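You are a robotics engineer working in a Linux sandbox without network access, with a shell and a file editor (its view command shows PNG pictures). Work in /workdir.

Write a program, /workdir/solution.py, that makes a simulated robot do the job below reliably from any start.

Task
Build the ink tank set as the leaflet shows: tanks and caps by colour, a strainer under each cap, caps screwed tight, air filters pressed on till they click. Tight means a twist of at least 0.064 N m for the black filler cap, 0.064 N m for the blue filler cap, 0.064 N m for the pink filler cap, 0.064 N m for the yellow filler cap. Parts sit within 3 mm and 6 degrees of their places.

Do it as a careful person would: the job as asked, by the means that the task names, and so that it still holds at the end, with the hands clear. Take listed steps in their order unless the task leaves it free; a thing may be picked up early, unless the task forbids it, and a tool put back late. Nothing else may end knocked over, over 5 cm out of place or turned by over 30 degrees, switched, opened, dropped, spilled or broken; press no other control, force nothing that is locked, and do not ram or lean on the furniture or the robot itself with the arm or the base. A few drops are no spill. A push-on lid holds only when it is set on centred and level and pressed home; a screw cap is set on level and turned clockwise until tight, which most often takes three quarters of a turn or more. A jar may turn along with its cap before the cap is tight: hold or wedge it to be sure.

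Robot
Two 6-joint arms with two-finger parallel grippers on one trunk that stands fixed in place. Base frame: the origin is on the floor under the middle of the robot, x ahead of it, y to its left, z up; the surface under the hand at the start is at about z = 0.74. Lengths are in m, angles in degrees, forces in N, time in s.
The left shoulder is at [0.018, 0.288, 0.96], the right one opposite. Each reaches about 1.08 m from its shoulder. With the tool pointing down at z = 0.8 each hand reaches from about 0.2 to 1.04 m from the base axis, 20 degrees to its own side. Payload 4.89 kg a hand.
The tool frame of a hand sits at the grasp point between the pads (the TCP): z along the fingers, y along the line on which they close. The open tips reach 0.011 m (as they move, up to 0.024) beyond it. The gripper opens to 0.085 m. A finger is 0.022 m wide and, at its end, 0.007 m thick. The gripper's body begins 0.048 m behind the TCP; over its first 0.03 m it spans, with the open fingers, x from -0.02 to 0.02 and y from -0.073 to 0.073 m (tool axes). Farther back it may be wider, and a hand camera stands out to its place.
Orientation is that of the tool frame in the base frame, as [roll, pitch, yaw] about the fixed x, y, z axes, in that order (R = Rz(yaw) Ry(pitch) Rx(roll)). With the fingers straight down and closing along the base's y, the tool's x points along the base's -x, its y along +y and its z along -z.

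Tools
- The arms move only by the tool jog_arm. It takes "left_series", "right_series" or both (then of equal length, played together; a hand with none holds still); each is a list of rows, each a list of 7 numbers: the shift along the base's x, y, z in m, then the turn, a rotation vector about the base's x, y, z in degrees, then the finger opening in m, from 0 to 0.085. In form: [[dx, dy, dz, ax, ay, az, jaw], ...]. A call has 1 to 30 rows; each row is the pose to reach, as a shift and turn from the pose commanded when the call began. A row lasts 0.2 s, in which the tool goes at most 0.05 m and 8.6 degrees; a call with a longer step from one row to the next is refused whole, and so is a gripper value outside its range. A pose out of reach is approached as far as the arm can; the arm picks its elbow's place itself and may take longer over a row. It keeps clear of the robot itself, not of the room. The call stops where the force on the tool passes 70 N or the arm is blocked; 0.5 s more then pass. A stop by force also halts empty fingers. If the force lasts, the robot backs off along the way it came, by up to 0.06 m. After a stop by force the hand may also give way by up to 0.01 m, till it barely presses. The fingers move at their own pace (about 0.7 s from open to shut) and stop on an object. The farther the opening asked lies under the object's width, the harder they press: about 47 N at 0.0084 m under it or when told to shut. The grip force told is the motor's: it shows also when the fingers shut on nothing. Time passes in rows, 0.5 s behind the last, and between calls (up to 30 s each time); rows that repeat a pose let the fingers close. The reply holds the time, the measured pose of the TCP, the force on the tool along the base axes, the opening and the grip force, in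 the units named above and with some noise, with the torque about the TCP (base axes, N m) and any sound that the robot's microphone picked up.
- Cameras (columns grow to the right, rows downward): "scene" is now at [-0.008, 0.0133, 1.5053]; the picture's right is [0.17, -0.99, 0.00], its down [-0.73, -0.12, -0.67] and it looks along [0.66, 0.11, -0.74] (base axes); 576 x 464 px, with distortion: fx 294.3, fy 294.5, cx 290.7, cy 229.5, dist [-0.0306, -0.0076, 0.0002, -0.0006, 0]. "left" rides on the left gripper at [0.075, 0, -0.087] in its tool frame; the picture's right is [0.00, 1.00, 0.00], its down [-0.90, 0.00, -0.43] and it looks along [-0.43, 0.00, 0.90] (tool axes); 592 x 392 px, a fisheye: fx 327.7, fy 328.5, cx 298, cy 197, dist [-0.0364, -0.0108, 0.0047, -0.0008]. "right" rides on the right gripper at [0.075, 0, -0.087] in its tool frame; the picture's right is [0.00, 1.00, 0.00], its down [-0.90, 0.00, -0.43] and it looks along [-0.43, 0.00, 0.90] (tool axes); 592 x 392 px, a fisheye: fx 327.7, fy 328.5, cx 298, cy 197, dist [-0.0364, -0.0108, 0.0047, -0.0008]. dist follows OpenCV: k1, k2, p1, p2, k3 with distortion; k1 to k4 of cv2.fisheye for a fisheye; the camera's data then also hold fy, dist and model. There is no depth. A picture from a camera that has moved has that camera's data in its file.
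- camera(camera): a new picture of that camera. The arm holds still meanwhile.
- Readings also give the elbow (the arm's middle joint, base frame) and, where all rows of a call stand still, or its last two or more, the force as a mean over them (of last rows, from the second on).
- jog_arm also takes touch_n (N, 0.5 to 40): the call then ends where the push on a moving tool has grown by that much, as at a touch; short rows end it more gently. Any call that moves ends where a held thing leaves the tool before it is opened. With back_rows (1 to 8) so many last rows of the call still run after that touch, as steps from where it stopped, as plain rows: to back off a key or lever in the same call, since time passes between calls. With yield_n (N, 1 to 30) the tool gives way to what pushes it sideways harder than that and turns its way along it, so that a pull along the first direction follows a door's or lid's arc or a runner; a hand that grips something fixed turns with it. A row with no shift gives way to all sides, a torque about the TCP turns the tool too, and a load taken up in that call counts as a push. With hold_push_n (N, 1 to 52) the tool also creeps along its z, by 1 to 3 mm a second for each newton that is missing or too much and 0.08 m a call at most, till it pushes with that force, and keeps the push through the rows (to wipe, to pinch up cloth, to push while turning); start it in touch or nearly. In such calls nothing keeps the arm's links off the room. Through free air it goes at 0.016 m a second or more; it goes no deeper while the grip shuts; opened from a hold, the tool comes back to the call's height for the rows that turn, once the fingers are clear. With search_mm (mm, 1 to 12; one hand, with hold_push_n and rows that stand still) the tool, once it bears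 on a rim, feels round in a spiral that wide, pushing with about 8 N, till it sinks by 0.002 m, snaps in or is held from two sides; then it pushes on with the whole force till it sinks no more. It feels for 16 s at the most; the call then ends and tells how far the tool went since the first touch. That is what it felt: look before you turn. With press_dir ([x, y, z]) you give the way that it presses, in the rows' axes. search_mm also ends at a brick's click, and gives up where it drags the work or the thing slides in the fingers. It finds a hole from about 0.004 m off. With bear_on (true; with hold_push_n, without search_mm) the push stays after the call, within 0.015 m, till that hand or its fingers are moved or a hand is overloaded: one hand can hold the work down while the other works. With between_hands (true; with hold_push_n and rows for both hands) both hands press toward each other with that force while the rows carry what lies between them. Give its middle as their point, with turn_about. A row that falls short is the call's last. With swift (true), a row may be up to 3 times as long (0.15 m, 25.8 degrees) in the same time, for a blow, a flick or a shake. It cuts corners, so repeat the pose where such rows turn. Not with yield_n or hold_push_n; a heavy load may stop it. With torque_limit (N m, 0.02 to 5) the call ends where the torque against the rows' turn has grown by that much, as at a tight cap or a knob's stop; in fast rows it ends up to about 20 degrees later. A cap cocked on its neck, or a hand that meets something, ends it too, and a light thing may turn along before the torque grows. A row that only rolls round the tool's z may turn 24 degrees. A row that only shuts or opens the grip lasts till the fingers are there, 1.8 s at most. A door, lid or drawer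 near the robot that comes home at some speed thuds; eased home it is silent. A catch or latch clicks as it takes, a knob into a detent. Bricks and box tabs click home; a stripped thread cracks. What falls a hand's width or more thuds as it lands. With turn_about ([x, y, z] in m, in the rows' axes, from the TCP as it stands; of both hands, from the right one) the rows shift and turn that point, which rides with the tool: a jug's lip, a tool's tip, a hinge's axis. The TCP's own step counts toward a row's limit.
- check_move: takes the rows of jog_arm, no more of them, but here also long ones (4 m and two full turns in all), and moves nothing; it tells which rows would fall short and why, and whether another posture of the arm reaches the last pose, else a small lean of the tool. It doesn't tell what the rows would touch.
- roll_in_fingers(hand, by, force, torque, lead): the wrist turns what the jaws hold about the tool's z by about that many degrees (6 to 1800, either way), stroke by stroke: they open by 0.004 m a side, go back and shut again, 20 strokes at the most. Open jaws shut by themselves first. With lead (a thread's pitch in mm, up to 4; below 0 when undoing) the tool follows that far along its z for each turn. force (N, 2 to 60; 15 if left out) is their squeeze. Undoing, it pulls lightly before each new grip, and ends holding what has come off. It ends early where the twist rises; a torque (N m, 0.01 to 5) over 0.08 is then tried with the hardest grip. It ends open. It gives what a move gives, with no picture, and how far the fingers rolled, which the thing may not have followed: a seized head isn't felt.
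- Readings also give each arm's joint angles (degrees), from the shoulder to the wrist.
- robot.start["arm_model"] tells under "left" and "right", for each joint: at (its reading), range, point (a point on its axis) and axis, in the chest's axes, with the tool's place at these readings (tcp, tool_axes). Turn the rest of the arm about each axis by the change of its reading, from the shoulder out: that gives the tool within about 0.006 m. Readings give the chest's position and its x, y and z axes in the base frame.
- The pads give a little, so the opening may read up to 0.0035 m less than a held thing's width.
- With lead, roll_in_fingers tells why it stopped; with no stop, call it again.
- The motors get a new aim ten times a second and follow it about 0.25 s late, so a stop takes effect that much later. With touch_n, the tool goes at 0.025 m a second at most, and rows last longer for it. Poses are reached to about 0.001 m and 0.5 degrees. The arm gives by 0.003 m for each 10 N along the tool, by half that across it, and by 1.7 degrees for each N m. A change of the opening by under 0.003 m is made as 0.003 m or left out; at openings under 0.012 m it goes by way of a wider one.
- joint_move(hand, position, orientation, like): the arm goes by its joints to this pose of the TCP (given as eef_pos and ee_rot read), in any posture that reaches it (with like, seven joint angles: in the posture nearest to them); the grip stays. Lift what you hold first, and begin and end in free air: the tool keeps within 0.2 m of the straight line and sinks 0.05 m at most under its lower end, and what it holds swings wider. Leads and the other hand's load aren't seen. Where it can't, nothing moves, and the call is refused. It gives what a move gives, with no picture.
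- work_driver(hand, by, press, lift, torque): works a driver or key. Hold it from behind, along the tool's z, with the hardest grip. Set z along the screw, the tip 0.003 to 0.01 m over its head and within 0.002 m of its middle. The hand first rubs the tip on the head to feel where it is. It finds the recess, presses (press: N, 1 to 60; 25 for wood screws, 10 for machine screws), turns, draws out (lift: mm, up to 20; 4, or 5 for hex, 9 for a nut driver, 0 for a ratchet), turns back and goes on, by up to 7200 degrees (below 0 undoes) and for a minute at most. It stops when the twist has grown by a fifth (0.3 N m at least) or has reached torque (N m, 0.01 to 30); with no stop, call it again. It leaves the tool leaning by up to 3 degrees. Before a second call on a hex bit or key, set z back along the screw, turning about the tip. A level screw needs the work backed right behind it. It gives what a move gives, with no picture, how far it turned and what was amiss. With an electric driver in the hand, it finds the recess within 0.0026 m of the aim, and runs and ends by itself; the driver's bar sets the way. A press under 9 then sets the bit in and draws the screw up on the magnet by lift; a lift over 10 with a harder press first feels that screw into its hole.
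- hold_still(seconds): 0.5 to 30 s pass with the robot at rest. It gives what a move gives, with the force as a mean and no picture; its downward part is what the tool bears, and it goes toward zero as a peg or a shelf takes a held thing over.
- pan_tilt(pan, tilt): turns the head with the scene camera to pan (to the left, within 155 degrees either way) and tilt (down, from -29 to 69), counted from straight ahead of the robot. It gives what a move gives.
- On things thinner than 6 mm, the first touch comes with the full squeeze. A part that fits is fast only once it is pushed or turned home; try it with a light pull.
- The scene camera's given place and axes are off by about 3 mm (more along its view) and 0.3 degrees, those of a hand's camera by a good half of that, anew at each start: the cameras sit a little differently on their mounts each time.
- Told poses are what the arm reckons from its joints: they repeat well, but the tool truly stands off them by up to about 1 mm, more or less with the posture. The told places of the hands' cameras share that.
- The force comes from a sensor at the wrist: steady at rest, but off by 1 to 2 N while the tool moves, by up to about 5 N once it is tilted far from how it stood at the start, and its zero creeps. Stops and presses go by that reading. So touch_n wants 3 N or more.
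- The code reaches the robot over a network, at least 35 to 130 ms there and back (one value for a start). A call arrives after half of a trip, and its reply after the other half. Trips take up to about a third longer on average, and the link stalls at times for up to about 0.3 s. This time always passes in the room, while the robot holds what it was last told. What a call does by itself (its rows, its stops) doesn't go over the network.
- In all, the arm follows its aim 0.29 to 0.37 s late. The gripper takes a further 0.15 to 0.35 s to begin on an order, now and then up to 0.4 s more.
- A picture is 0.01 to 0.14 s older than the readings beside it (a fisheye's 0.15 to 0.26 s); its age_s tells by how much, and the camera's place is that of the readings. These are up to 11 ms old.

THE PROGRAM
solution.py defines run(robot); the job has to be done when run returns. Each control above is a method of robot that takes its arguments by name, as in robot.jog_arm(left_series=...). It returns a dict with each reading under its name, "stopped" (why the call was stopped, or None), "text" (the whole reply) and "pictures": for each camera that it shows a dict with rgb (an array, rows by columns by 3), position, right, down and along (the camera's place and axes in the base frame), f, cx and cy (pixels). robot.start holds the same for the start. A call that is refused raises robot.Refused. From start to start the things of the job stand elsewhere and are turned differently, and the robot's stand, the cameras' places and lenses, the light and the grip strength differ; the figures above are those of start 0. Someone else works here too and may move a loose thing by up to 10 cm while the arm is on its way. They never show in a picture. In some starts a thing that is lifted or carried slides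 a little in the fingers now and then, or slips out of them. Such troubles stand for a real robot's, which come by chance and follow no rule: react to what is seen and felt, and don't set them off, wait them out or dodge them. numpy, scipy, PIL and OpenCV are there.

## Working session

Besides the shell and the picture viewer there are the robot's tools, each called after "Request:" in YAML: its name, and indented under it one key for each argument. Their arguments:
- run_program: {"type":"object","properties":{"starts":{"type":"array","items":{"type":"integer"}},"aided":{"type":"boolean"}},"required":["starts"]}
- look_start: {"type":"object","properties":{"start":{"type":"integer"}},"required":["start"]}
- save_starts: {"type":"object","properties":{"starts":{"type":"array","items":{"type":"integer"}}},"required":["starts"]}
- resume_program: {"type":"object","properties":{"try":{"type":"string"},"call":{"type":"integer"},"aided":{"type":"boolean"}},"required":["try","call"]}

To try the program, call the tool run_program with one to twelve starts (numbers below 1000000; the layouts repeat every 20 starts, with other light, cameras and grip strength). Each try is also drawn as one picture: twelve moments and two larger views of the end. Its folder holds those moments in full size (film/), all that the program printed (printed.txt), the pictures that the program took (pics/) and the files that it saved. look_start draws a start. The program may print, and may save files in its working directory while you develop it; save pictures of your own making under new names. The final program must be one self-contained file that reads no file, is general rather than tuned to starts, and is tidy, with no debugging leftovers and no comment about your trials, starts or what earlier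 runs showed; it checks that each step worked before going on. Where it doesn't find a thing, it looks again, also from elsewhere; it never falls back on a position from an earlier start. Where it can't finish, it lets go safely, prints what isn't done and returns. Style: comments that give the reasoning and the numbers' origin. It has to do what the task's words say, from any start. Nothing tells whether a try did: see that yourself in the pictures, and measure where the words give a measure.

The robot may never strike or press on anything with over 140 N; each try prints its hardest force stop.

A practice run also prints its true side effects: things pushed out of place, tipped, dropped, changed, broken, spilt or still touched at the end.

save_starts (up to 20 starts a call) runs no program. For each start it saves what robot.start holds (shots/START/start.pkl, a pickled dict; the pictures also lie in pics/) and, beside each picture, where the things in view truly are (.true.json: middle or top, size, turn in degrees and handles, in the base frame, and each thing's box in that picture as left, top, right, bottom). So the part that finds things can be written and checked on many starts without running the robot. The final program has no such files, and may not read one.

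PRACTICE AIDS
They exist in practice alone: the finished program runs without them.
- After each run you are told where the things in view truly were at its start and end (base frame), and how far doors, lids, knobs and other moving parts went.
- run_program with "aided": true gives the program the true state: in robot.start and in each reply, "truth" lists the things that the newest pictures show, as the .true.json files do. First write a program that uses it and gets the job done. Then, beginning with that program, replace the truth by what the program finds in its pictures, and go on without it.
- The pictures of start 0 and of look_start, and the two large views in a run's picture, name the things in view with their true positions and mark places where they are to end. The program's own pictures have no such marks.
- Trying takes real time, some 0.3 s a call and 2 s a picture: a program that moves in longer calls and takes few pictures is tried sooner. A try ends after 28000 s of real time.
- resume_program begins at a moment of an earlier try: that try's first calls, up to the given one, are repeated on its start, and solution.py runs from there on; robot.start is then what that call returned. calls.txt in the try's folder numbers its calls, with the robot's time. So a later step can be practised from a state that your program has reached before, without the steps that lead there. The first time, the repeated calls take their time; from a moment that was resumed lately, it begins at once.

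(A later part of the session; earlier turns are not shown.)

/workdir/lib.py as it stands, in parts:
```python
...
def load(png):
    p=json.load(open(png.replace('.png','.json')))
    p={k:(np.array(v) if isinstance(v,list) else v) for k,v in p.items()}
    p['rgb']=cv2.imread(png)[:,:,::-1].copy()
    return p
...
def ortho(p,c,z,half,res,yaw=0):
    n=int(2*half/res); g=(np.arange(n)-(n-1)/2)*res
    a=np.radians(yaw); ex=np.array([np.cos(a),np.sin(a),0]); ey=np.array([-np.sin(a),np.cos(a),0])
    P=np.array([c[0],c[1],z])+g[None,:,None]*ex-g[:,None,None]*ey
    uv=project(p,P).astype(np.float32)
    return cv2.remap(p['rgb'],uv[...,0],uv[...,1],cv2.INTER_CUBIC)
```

View /workdir/v/a.png

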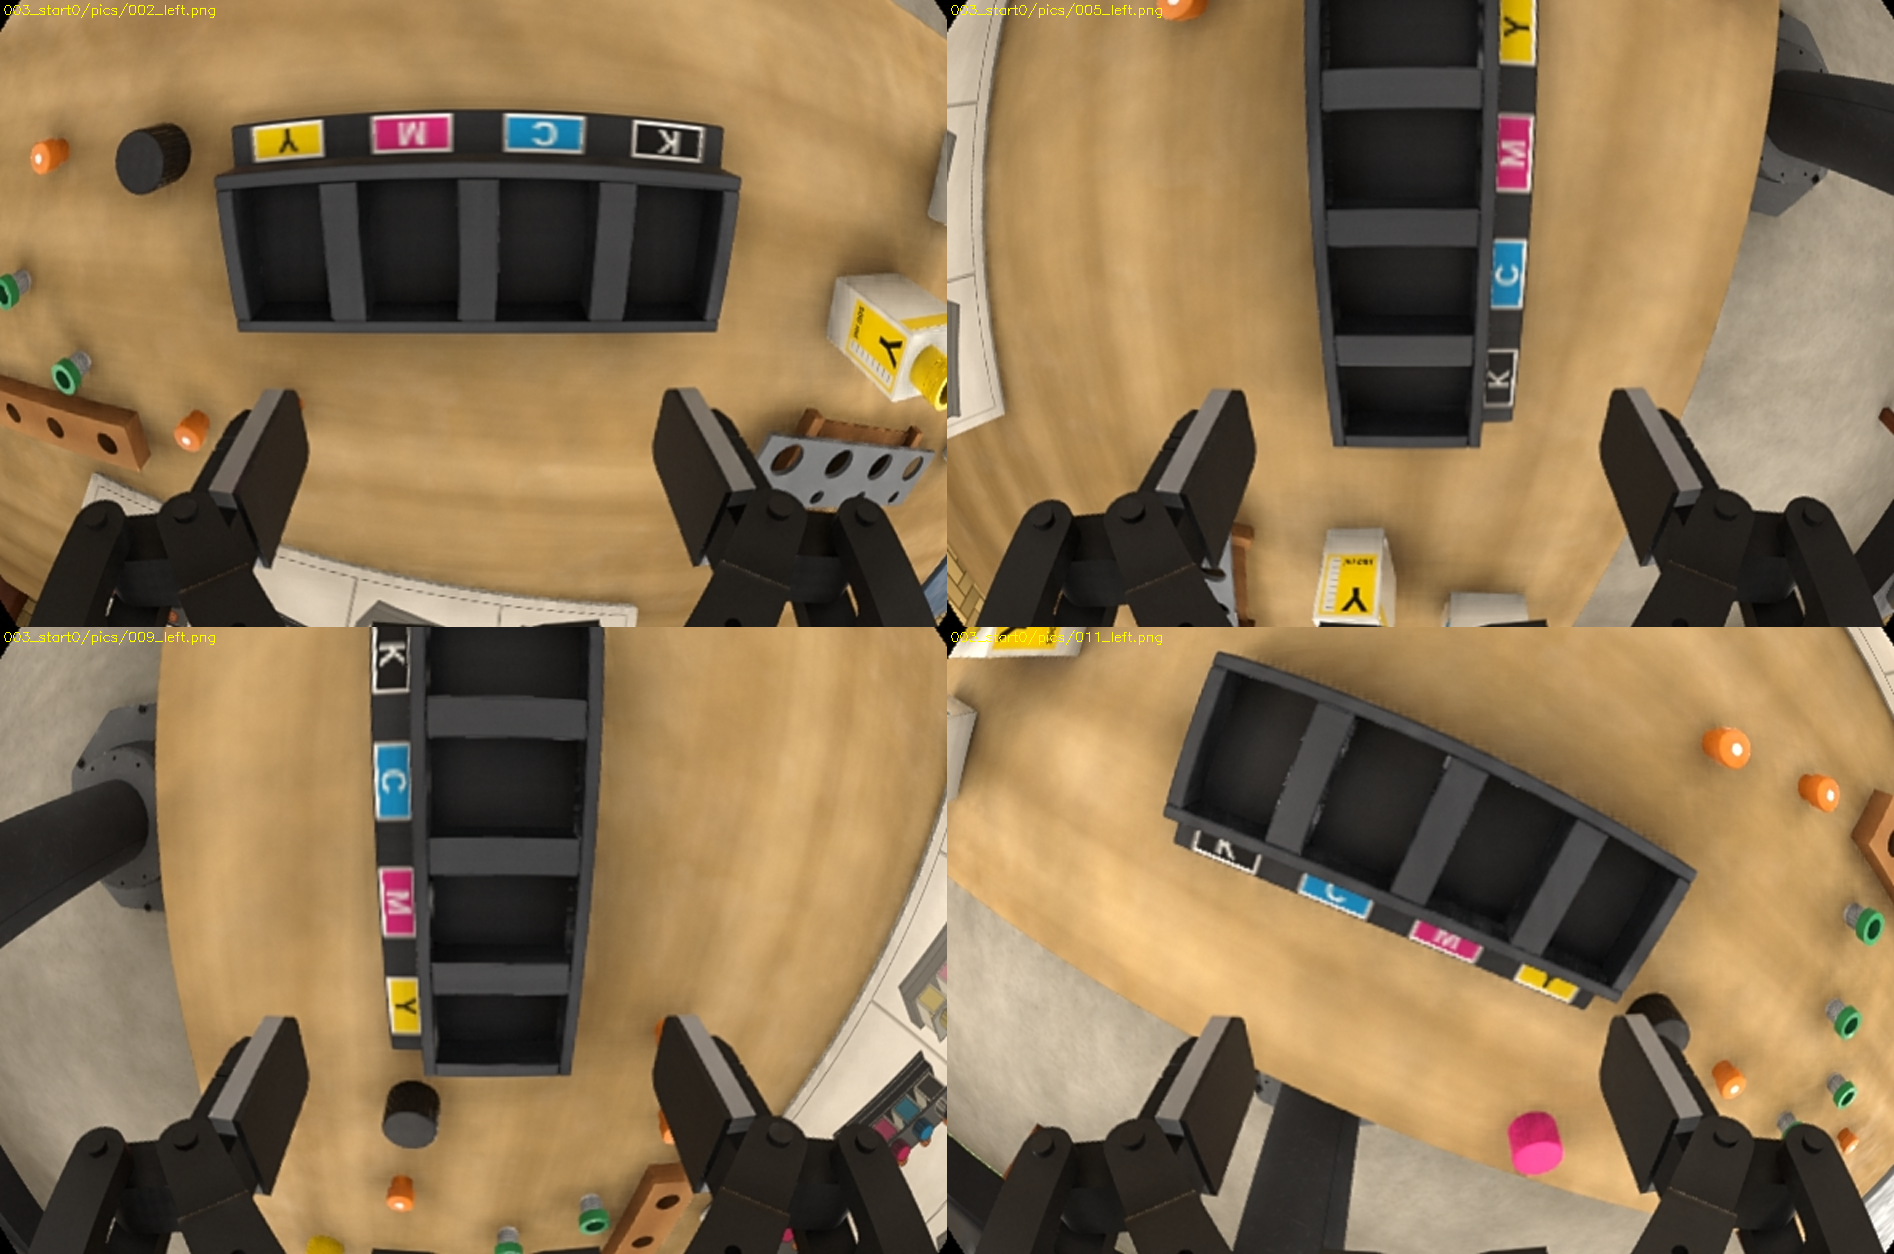

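View /workdir/v/b.png

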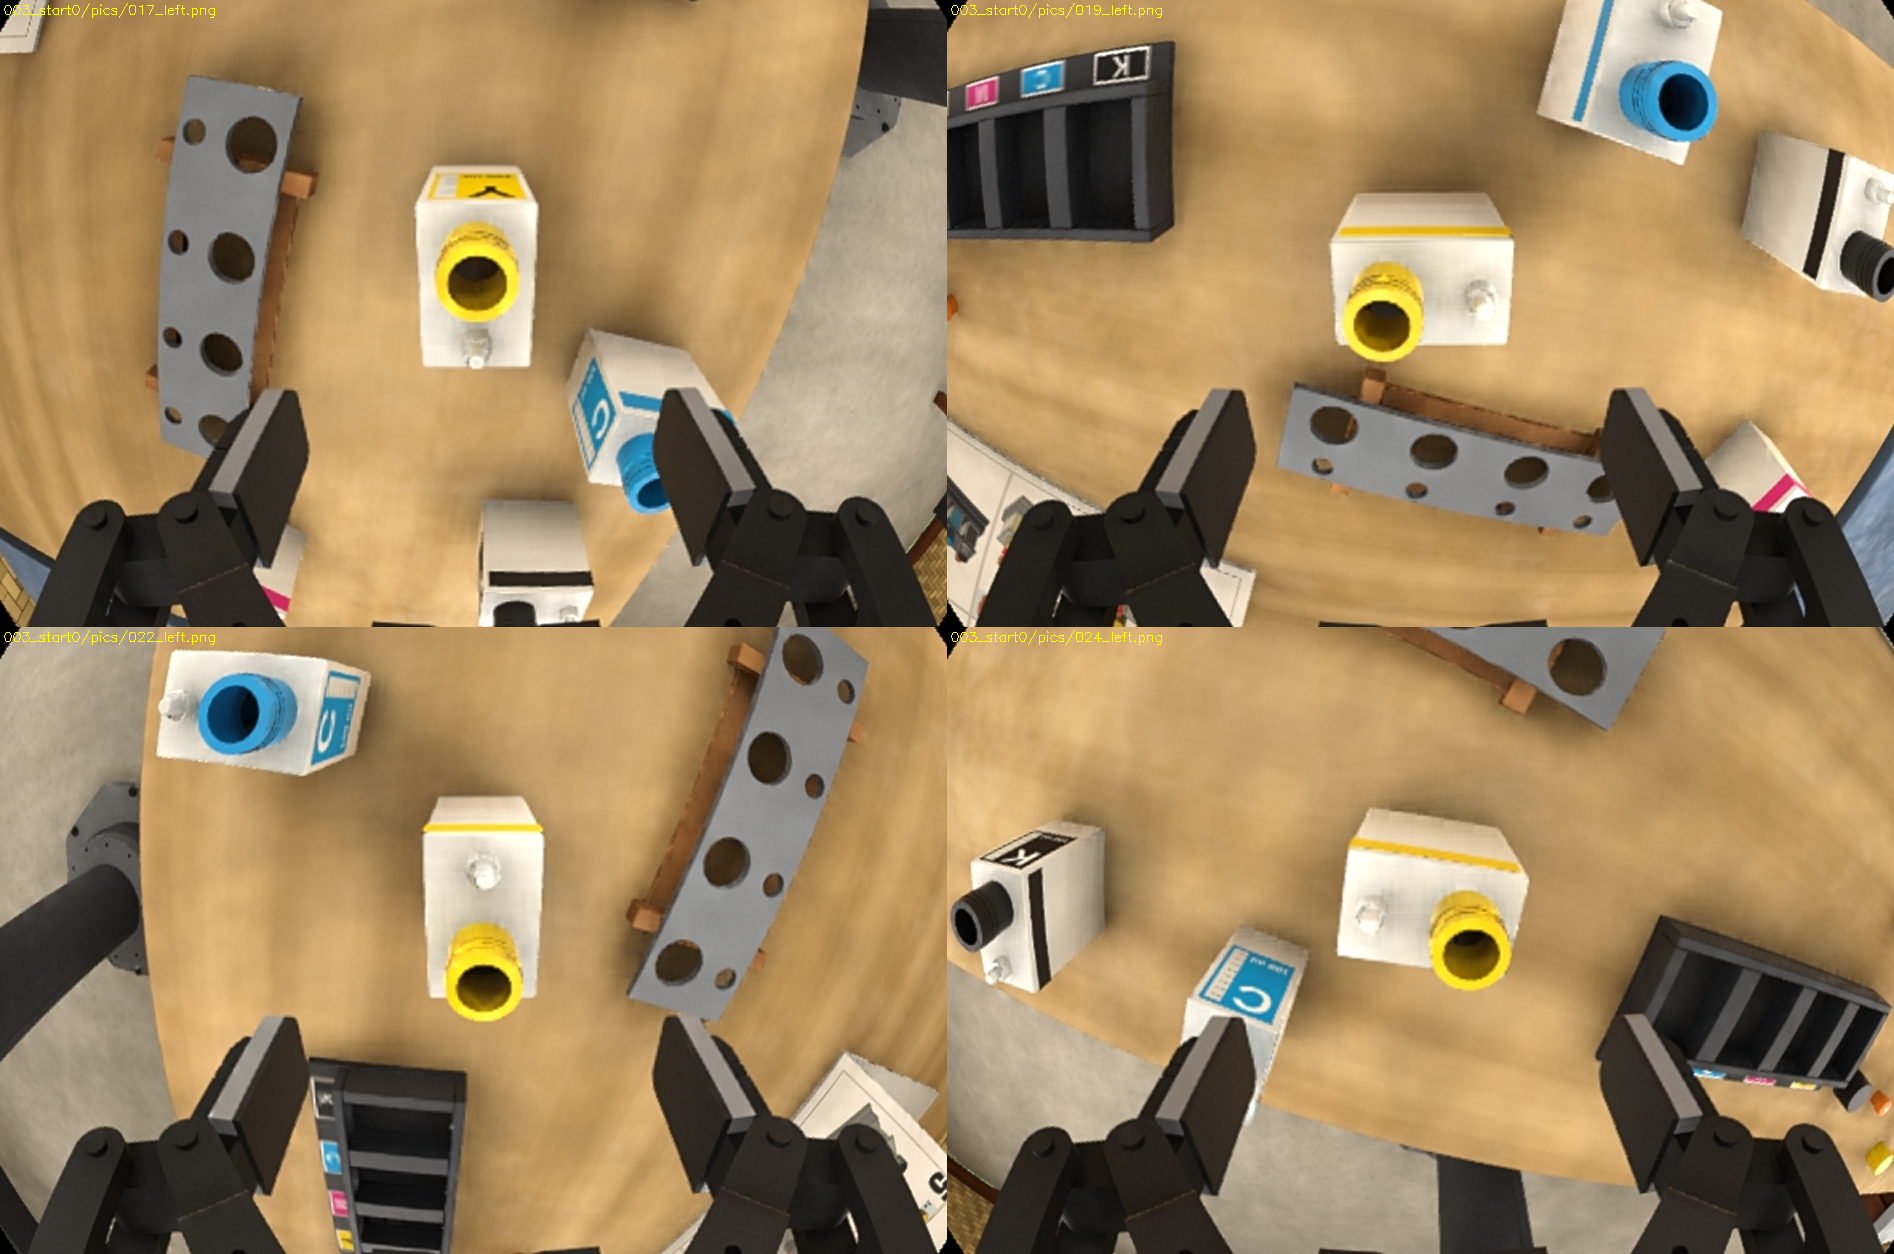

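View /workdir/v/c.png

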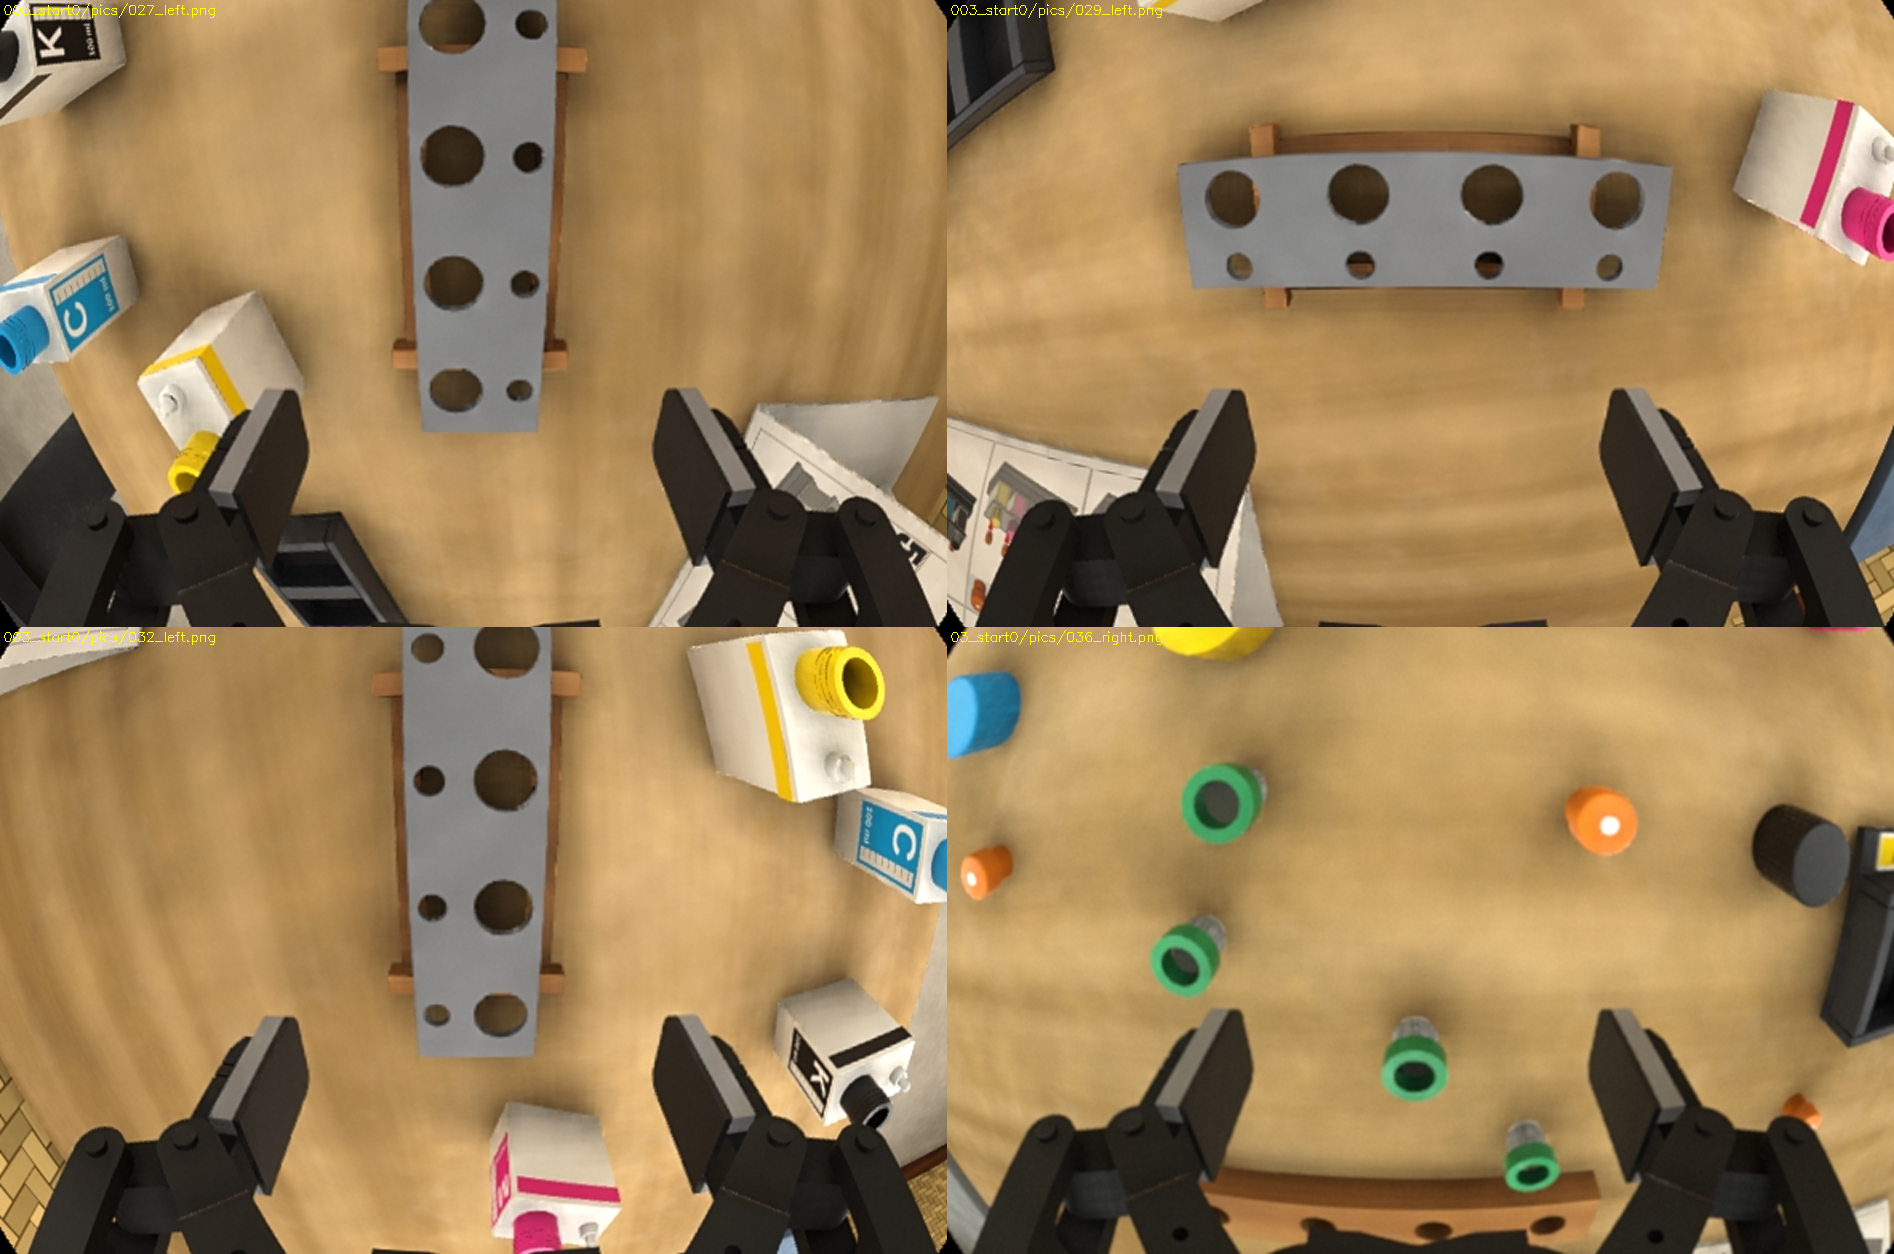

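View /workdir/v/d.png

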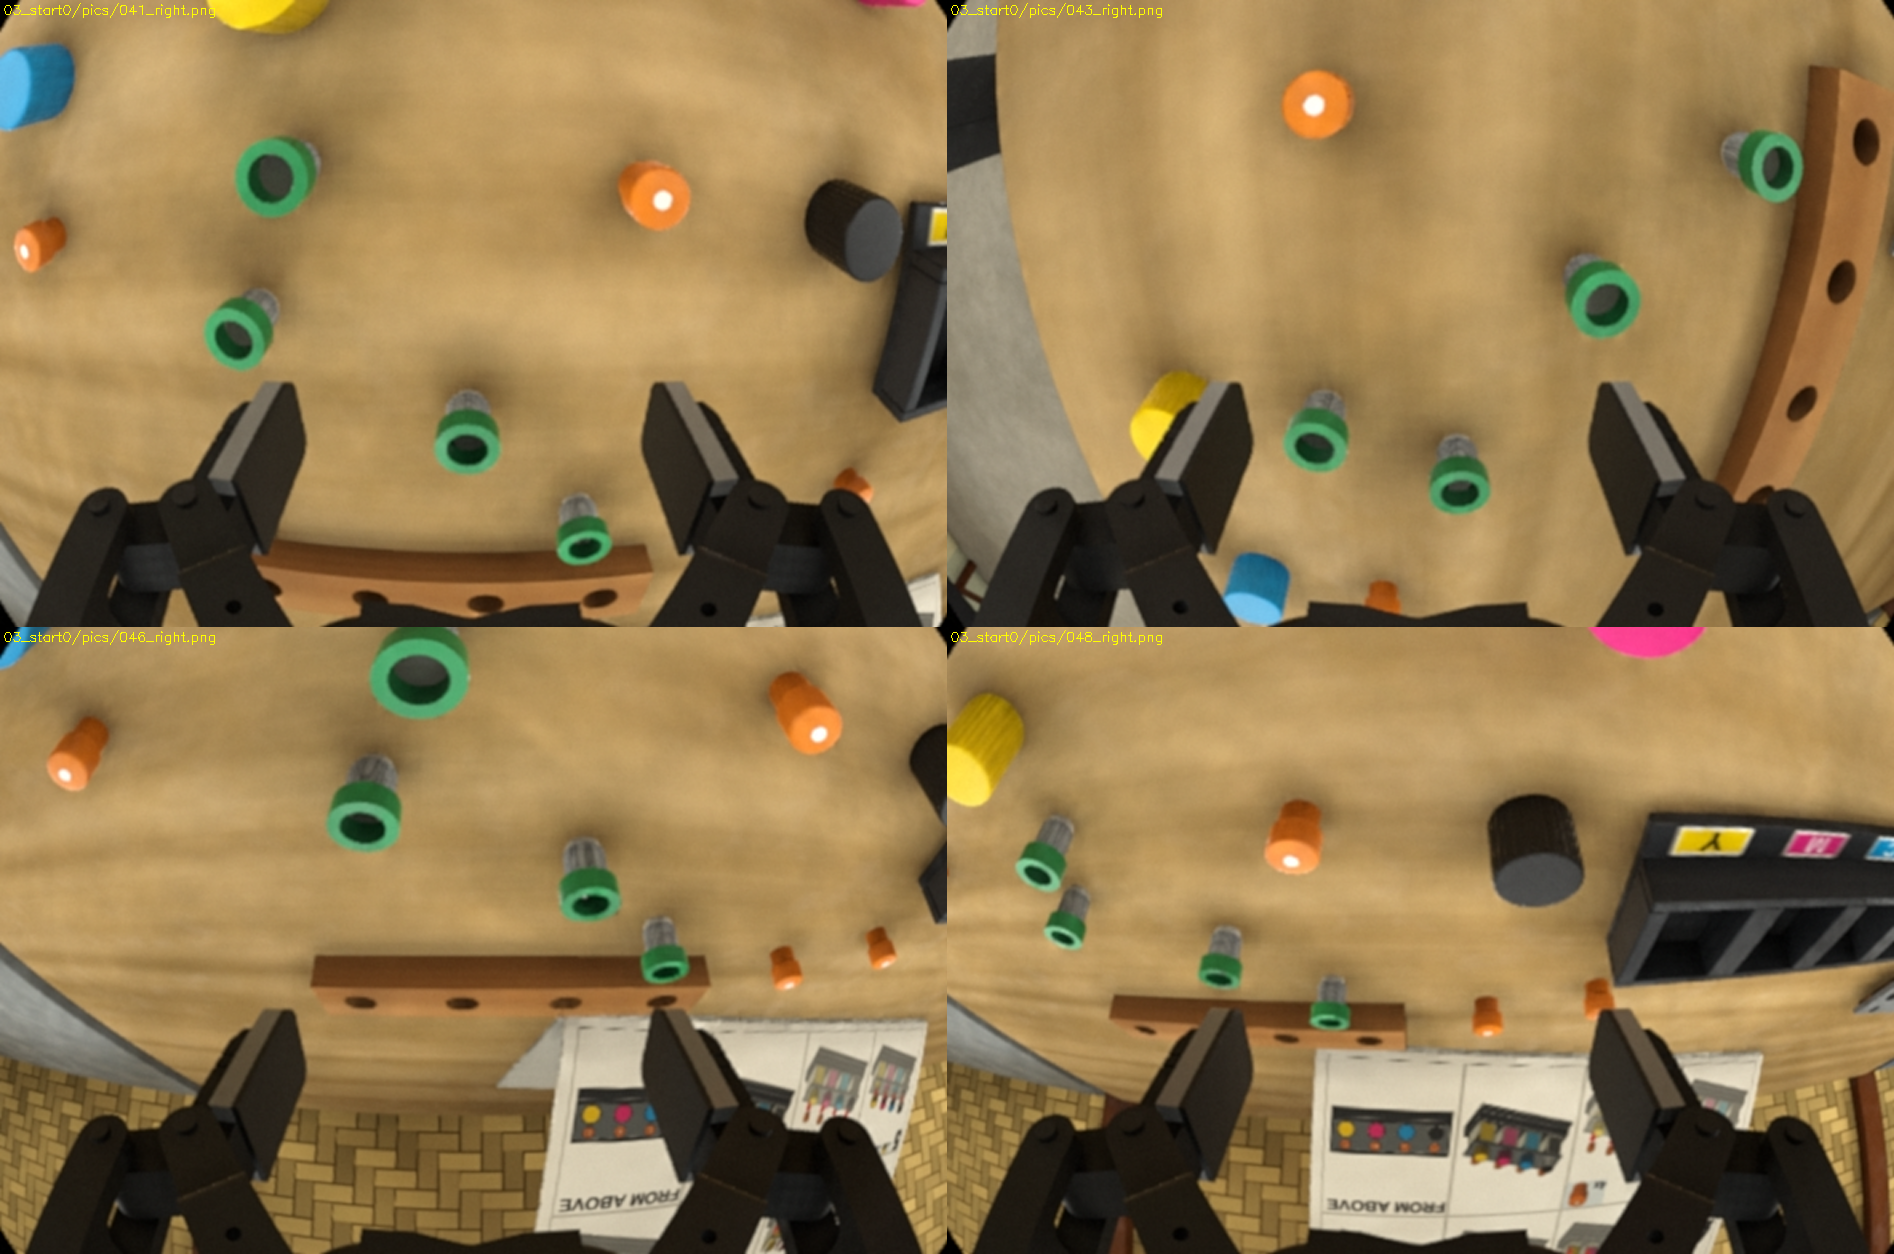

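```bash
cd /workdir; python3 - <<'E'
from lib import *
d='runs/003_start0/pics/'
def grid(im,half,res,st=0.01):
    im=im[:,:,::-1].copy(); n=im.shape[0]
    for k in np.arange(-int(half/st),int(half/st)+1):
        x=int(round(n/2+k*st/res))
        cv2.line(im,(x,0),(x,10),(255,255,255),1);cv2.line(im,(0,x),(10,x),(255,255,255),1)
        for j in np.arange(-int(half/st),int(half/st)+1):
            cv2.circle(im,(x,int(round(n/2+j*st/res))),1,(0,0,255) if (k and j) else (0,255,0),-1)
    return im
g=lambda im:(255*(im/255.)**0.6).astype(np.uint8)
a=grid(g(ortho(load(d+'002_left.png'),[0.678,0.155],0.768,0.11,0.00025,-84)),0.11,0.00025)[200:680]
b=grid(g(ortho(load(d+'011_left.png'),[0.678,0.155],0.768,0.11,0.00025,-84)),0.11,0.00025)[200:680]
c=grid(ortho(load(d+'029_left.png'),[0.814,0.429],0.757,0.11,0.00025,-97),0.11,0.00025)[200:680]
e=grid(ortho(load(d+'002_left.png'),[0.678,0.155],0.745,0.11,0.00025,-84),0.11,0.00025)[200:680]
r=[np.hstack([grid(ortho(load(d+f'0{k}_left.png'),[0.694,0.378],z,0.044,0.0002,11),0.044,0.0002) for k in (17,19,22,24)]) for z in (0.81,0.832)]
cv2.imwrite('v/a.png',np.vstack([np.hstack([a,b]),np.hstack([c,e])]+r))
E
```

```text
Traceback (most recent call last):
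  File "<stdin>", line 17, in <module>
ValueError: all the input array dimensions except for the concatenation axis must match exactly, but along dimension 1, the array at index 0 has size 1760 and the array at index 2 has size 1756
```

View /workdir/v/a.png

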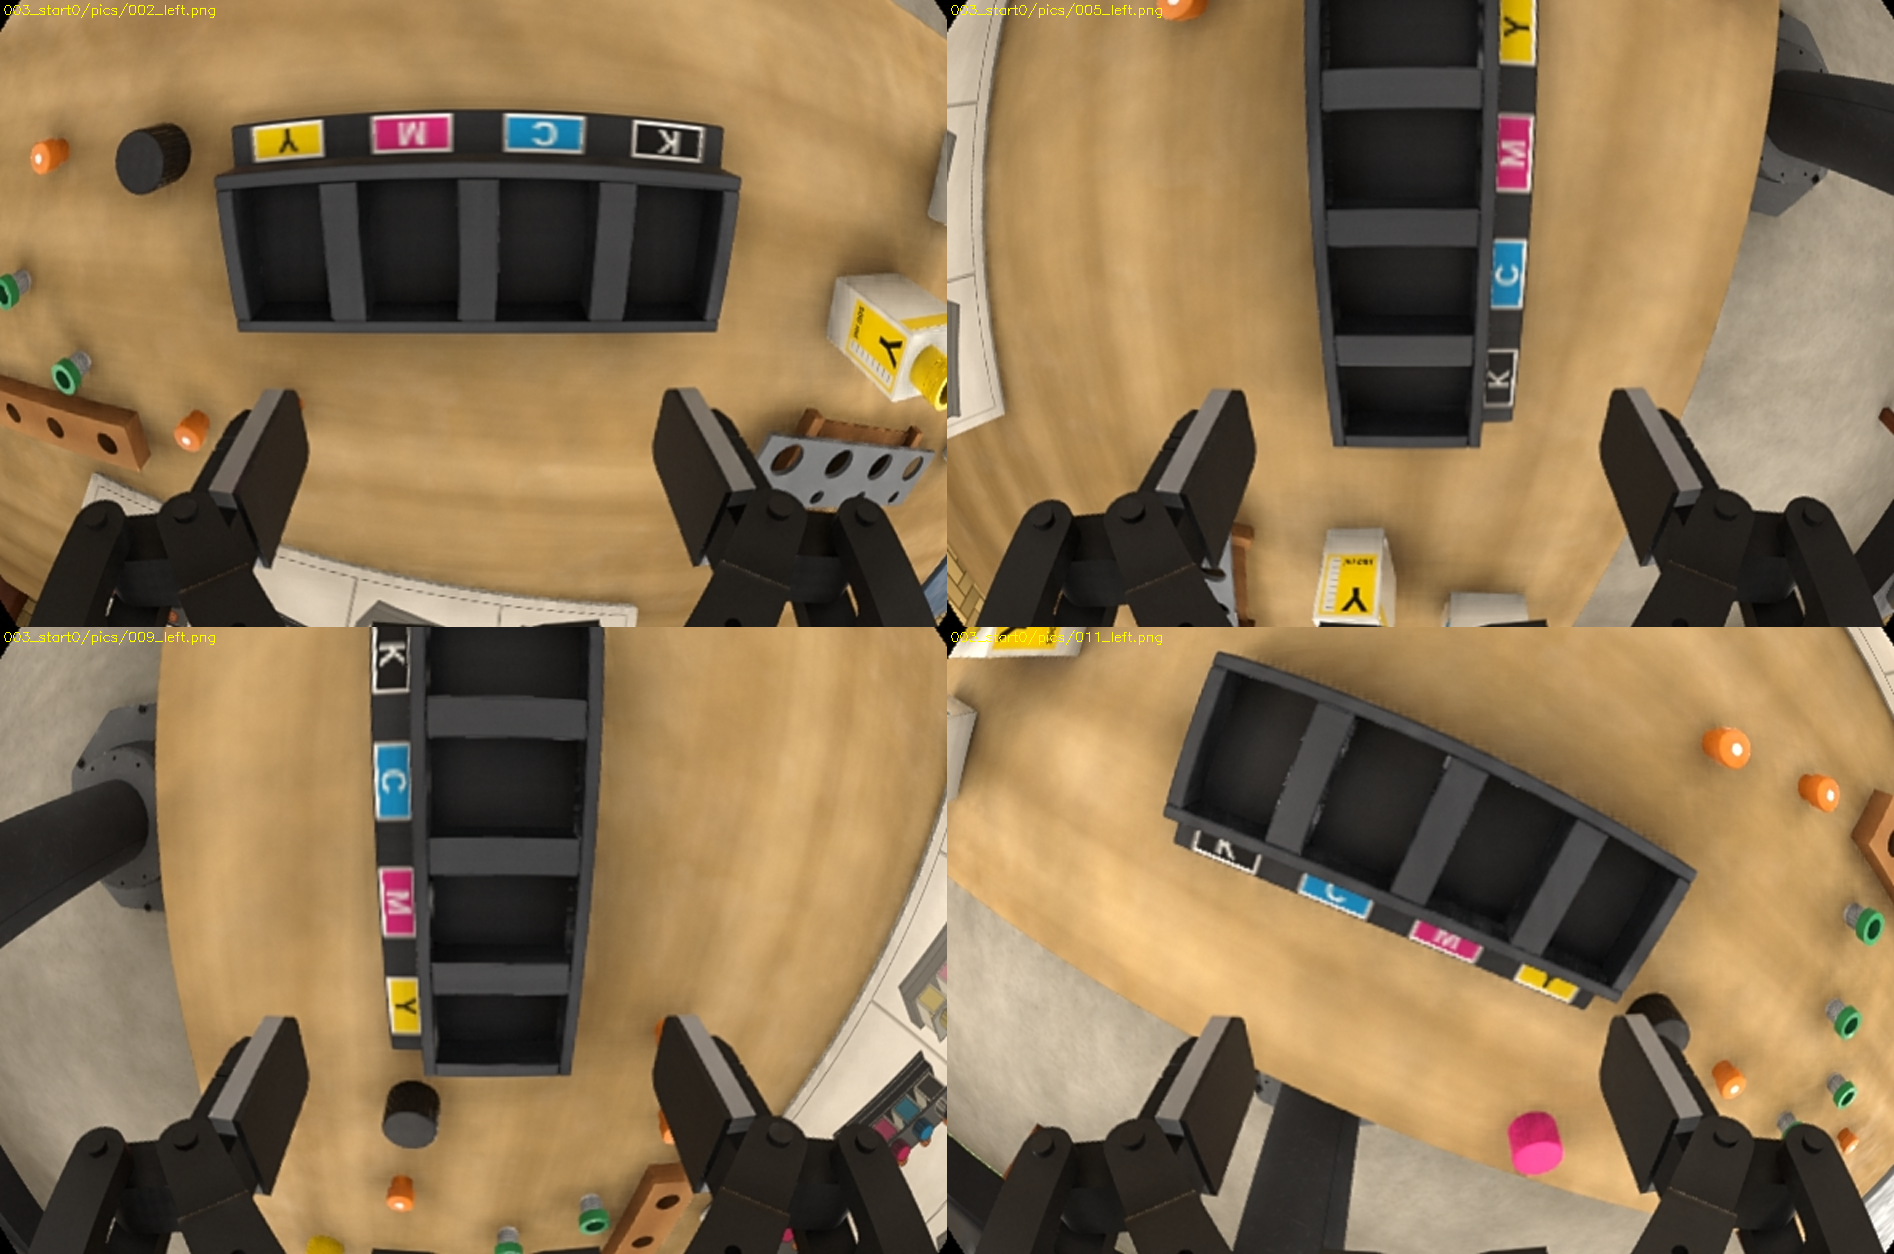

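```bash
cd /workdir; sed -i 's|n=int(2\*half/res)|n=int(round(2*half/res))|' lib.py; cat >> lib.py <<'E'
def grid(im,half,res,st=0.01):
    im=im[:,:,::-1].copy(); n=im.shape[0]
    for k in np.arange(-int(half/st),int(half/st)+1):
        x=int(round(n/2+k*st/res))
        for j in np.arange(-int(half/st),int(half/st)+1):
            cv2.circle(im,(x,int(round(n/2+j*st/res))),1,(0,0,255) if (k and j) else (0,255,0),-1)
    return im
E
python3 - <<'E'
from lib import *
d='runs/003_start0/pics/'
g=lambda im:(255*(im/255.)**0.6).astype(np.uint8)
a=grid(g(ortho(load(d+'002_left.png'),[0.678,0.155],0.768,0.11,0.00025,-84)),0.11,0.00025)[240:680]
c=grid(ortho(load(d+'029_left.png'),[0.814,0.429],0.757,0.11,0.00025,-97),0.11,0.00025)[240:680]
r=[np.hstack([grid(ortho(load(d+f'0{k}_left.png'),[0.694,0.378],z,0.044,0.0002,11),0.044,0.0002) for k in (17,19,22,24)]) for z in (0.81,0.832)]
cv2.imwrite('v/a.png',np.vstack([np.hstack([a,c])]+r))
E
```

```text
(no output)
```

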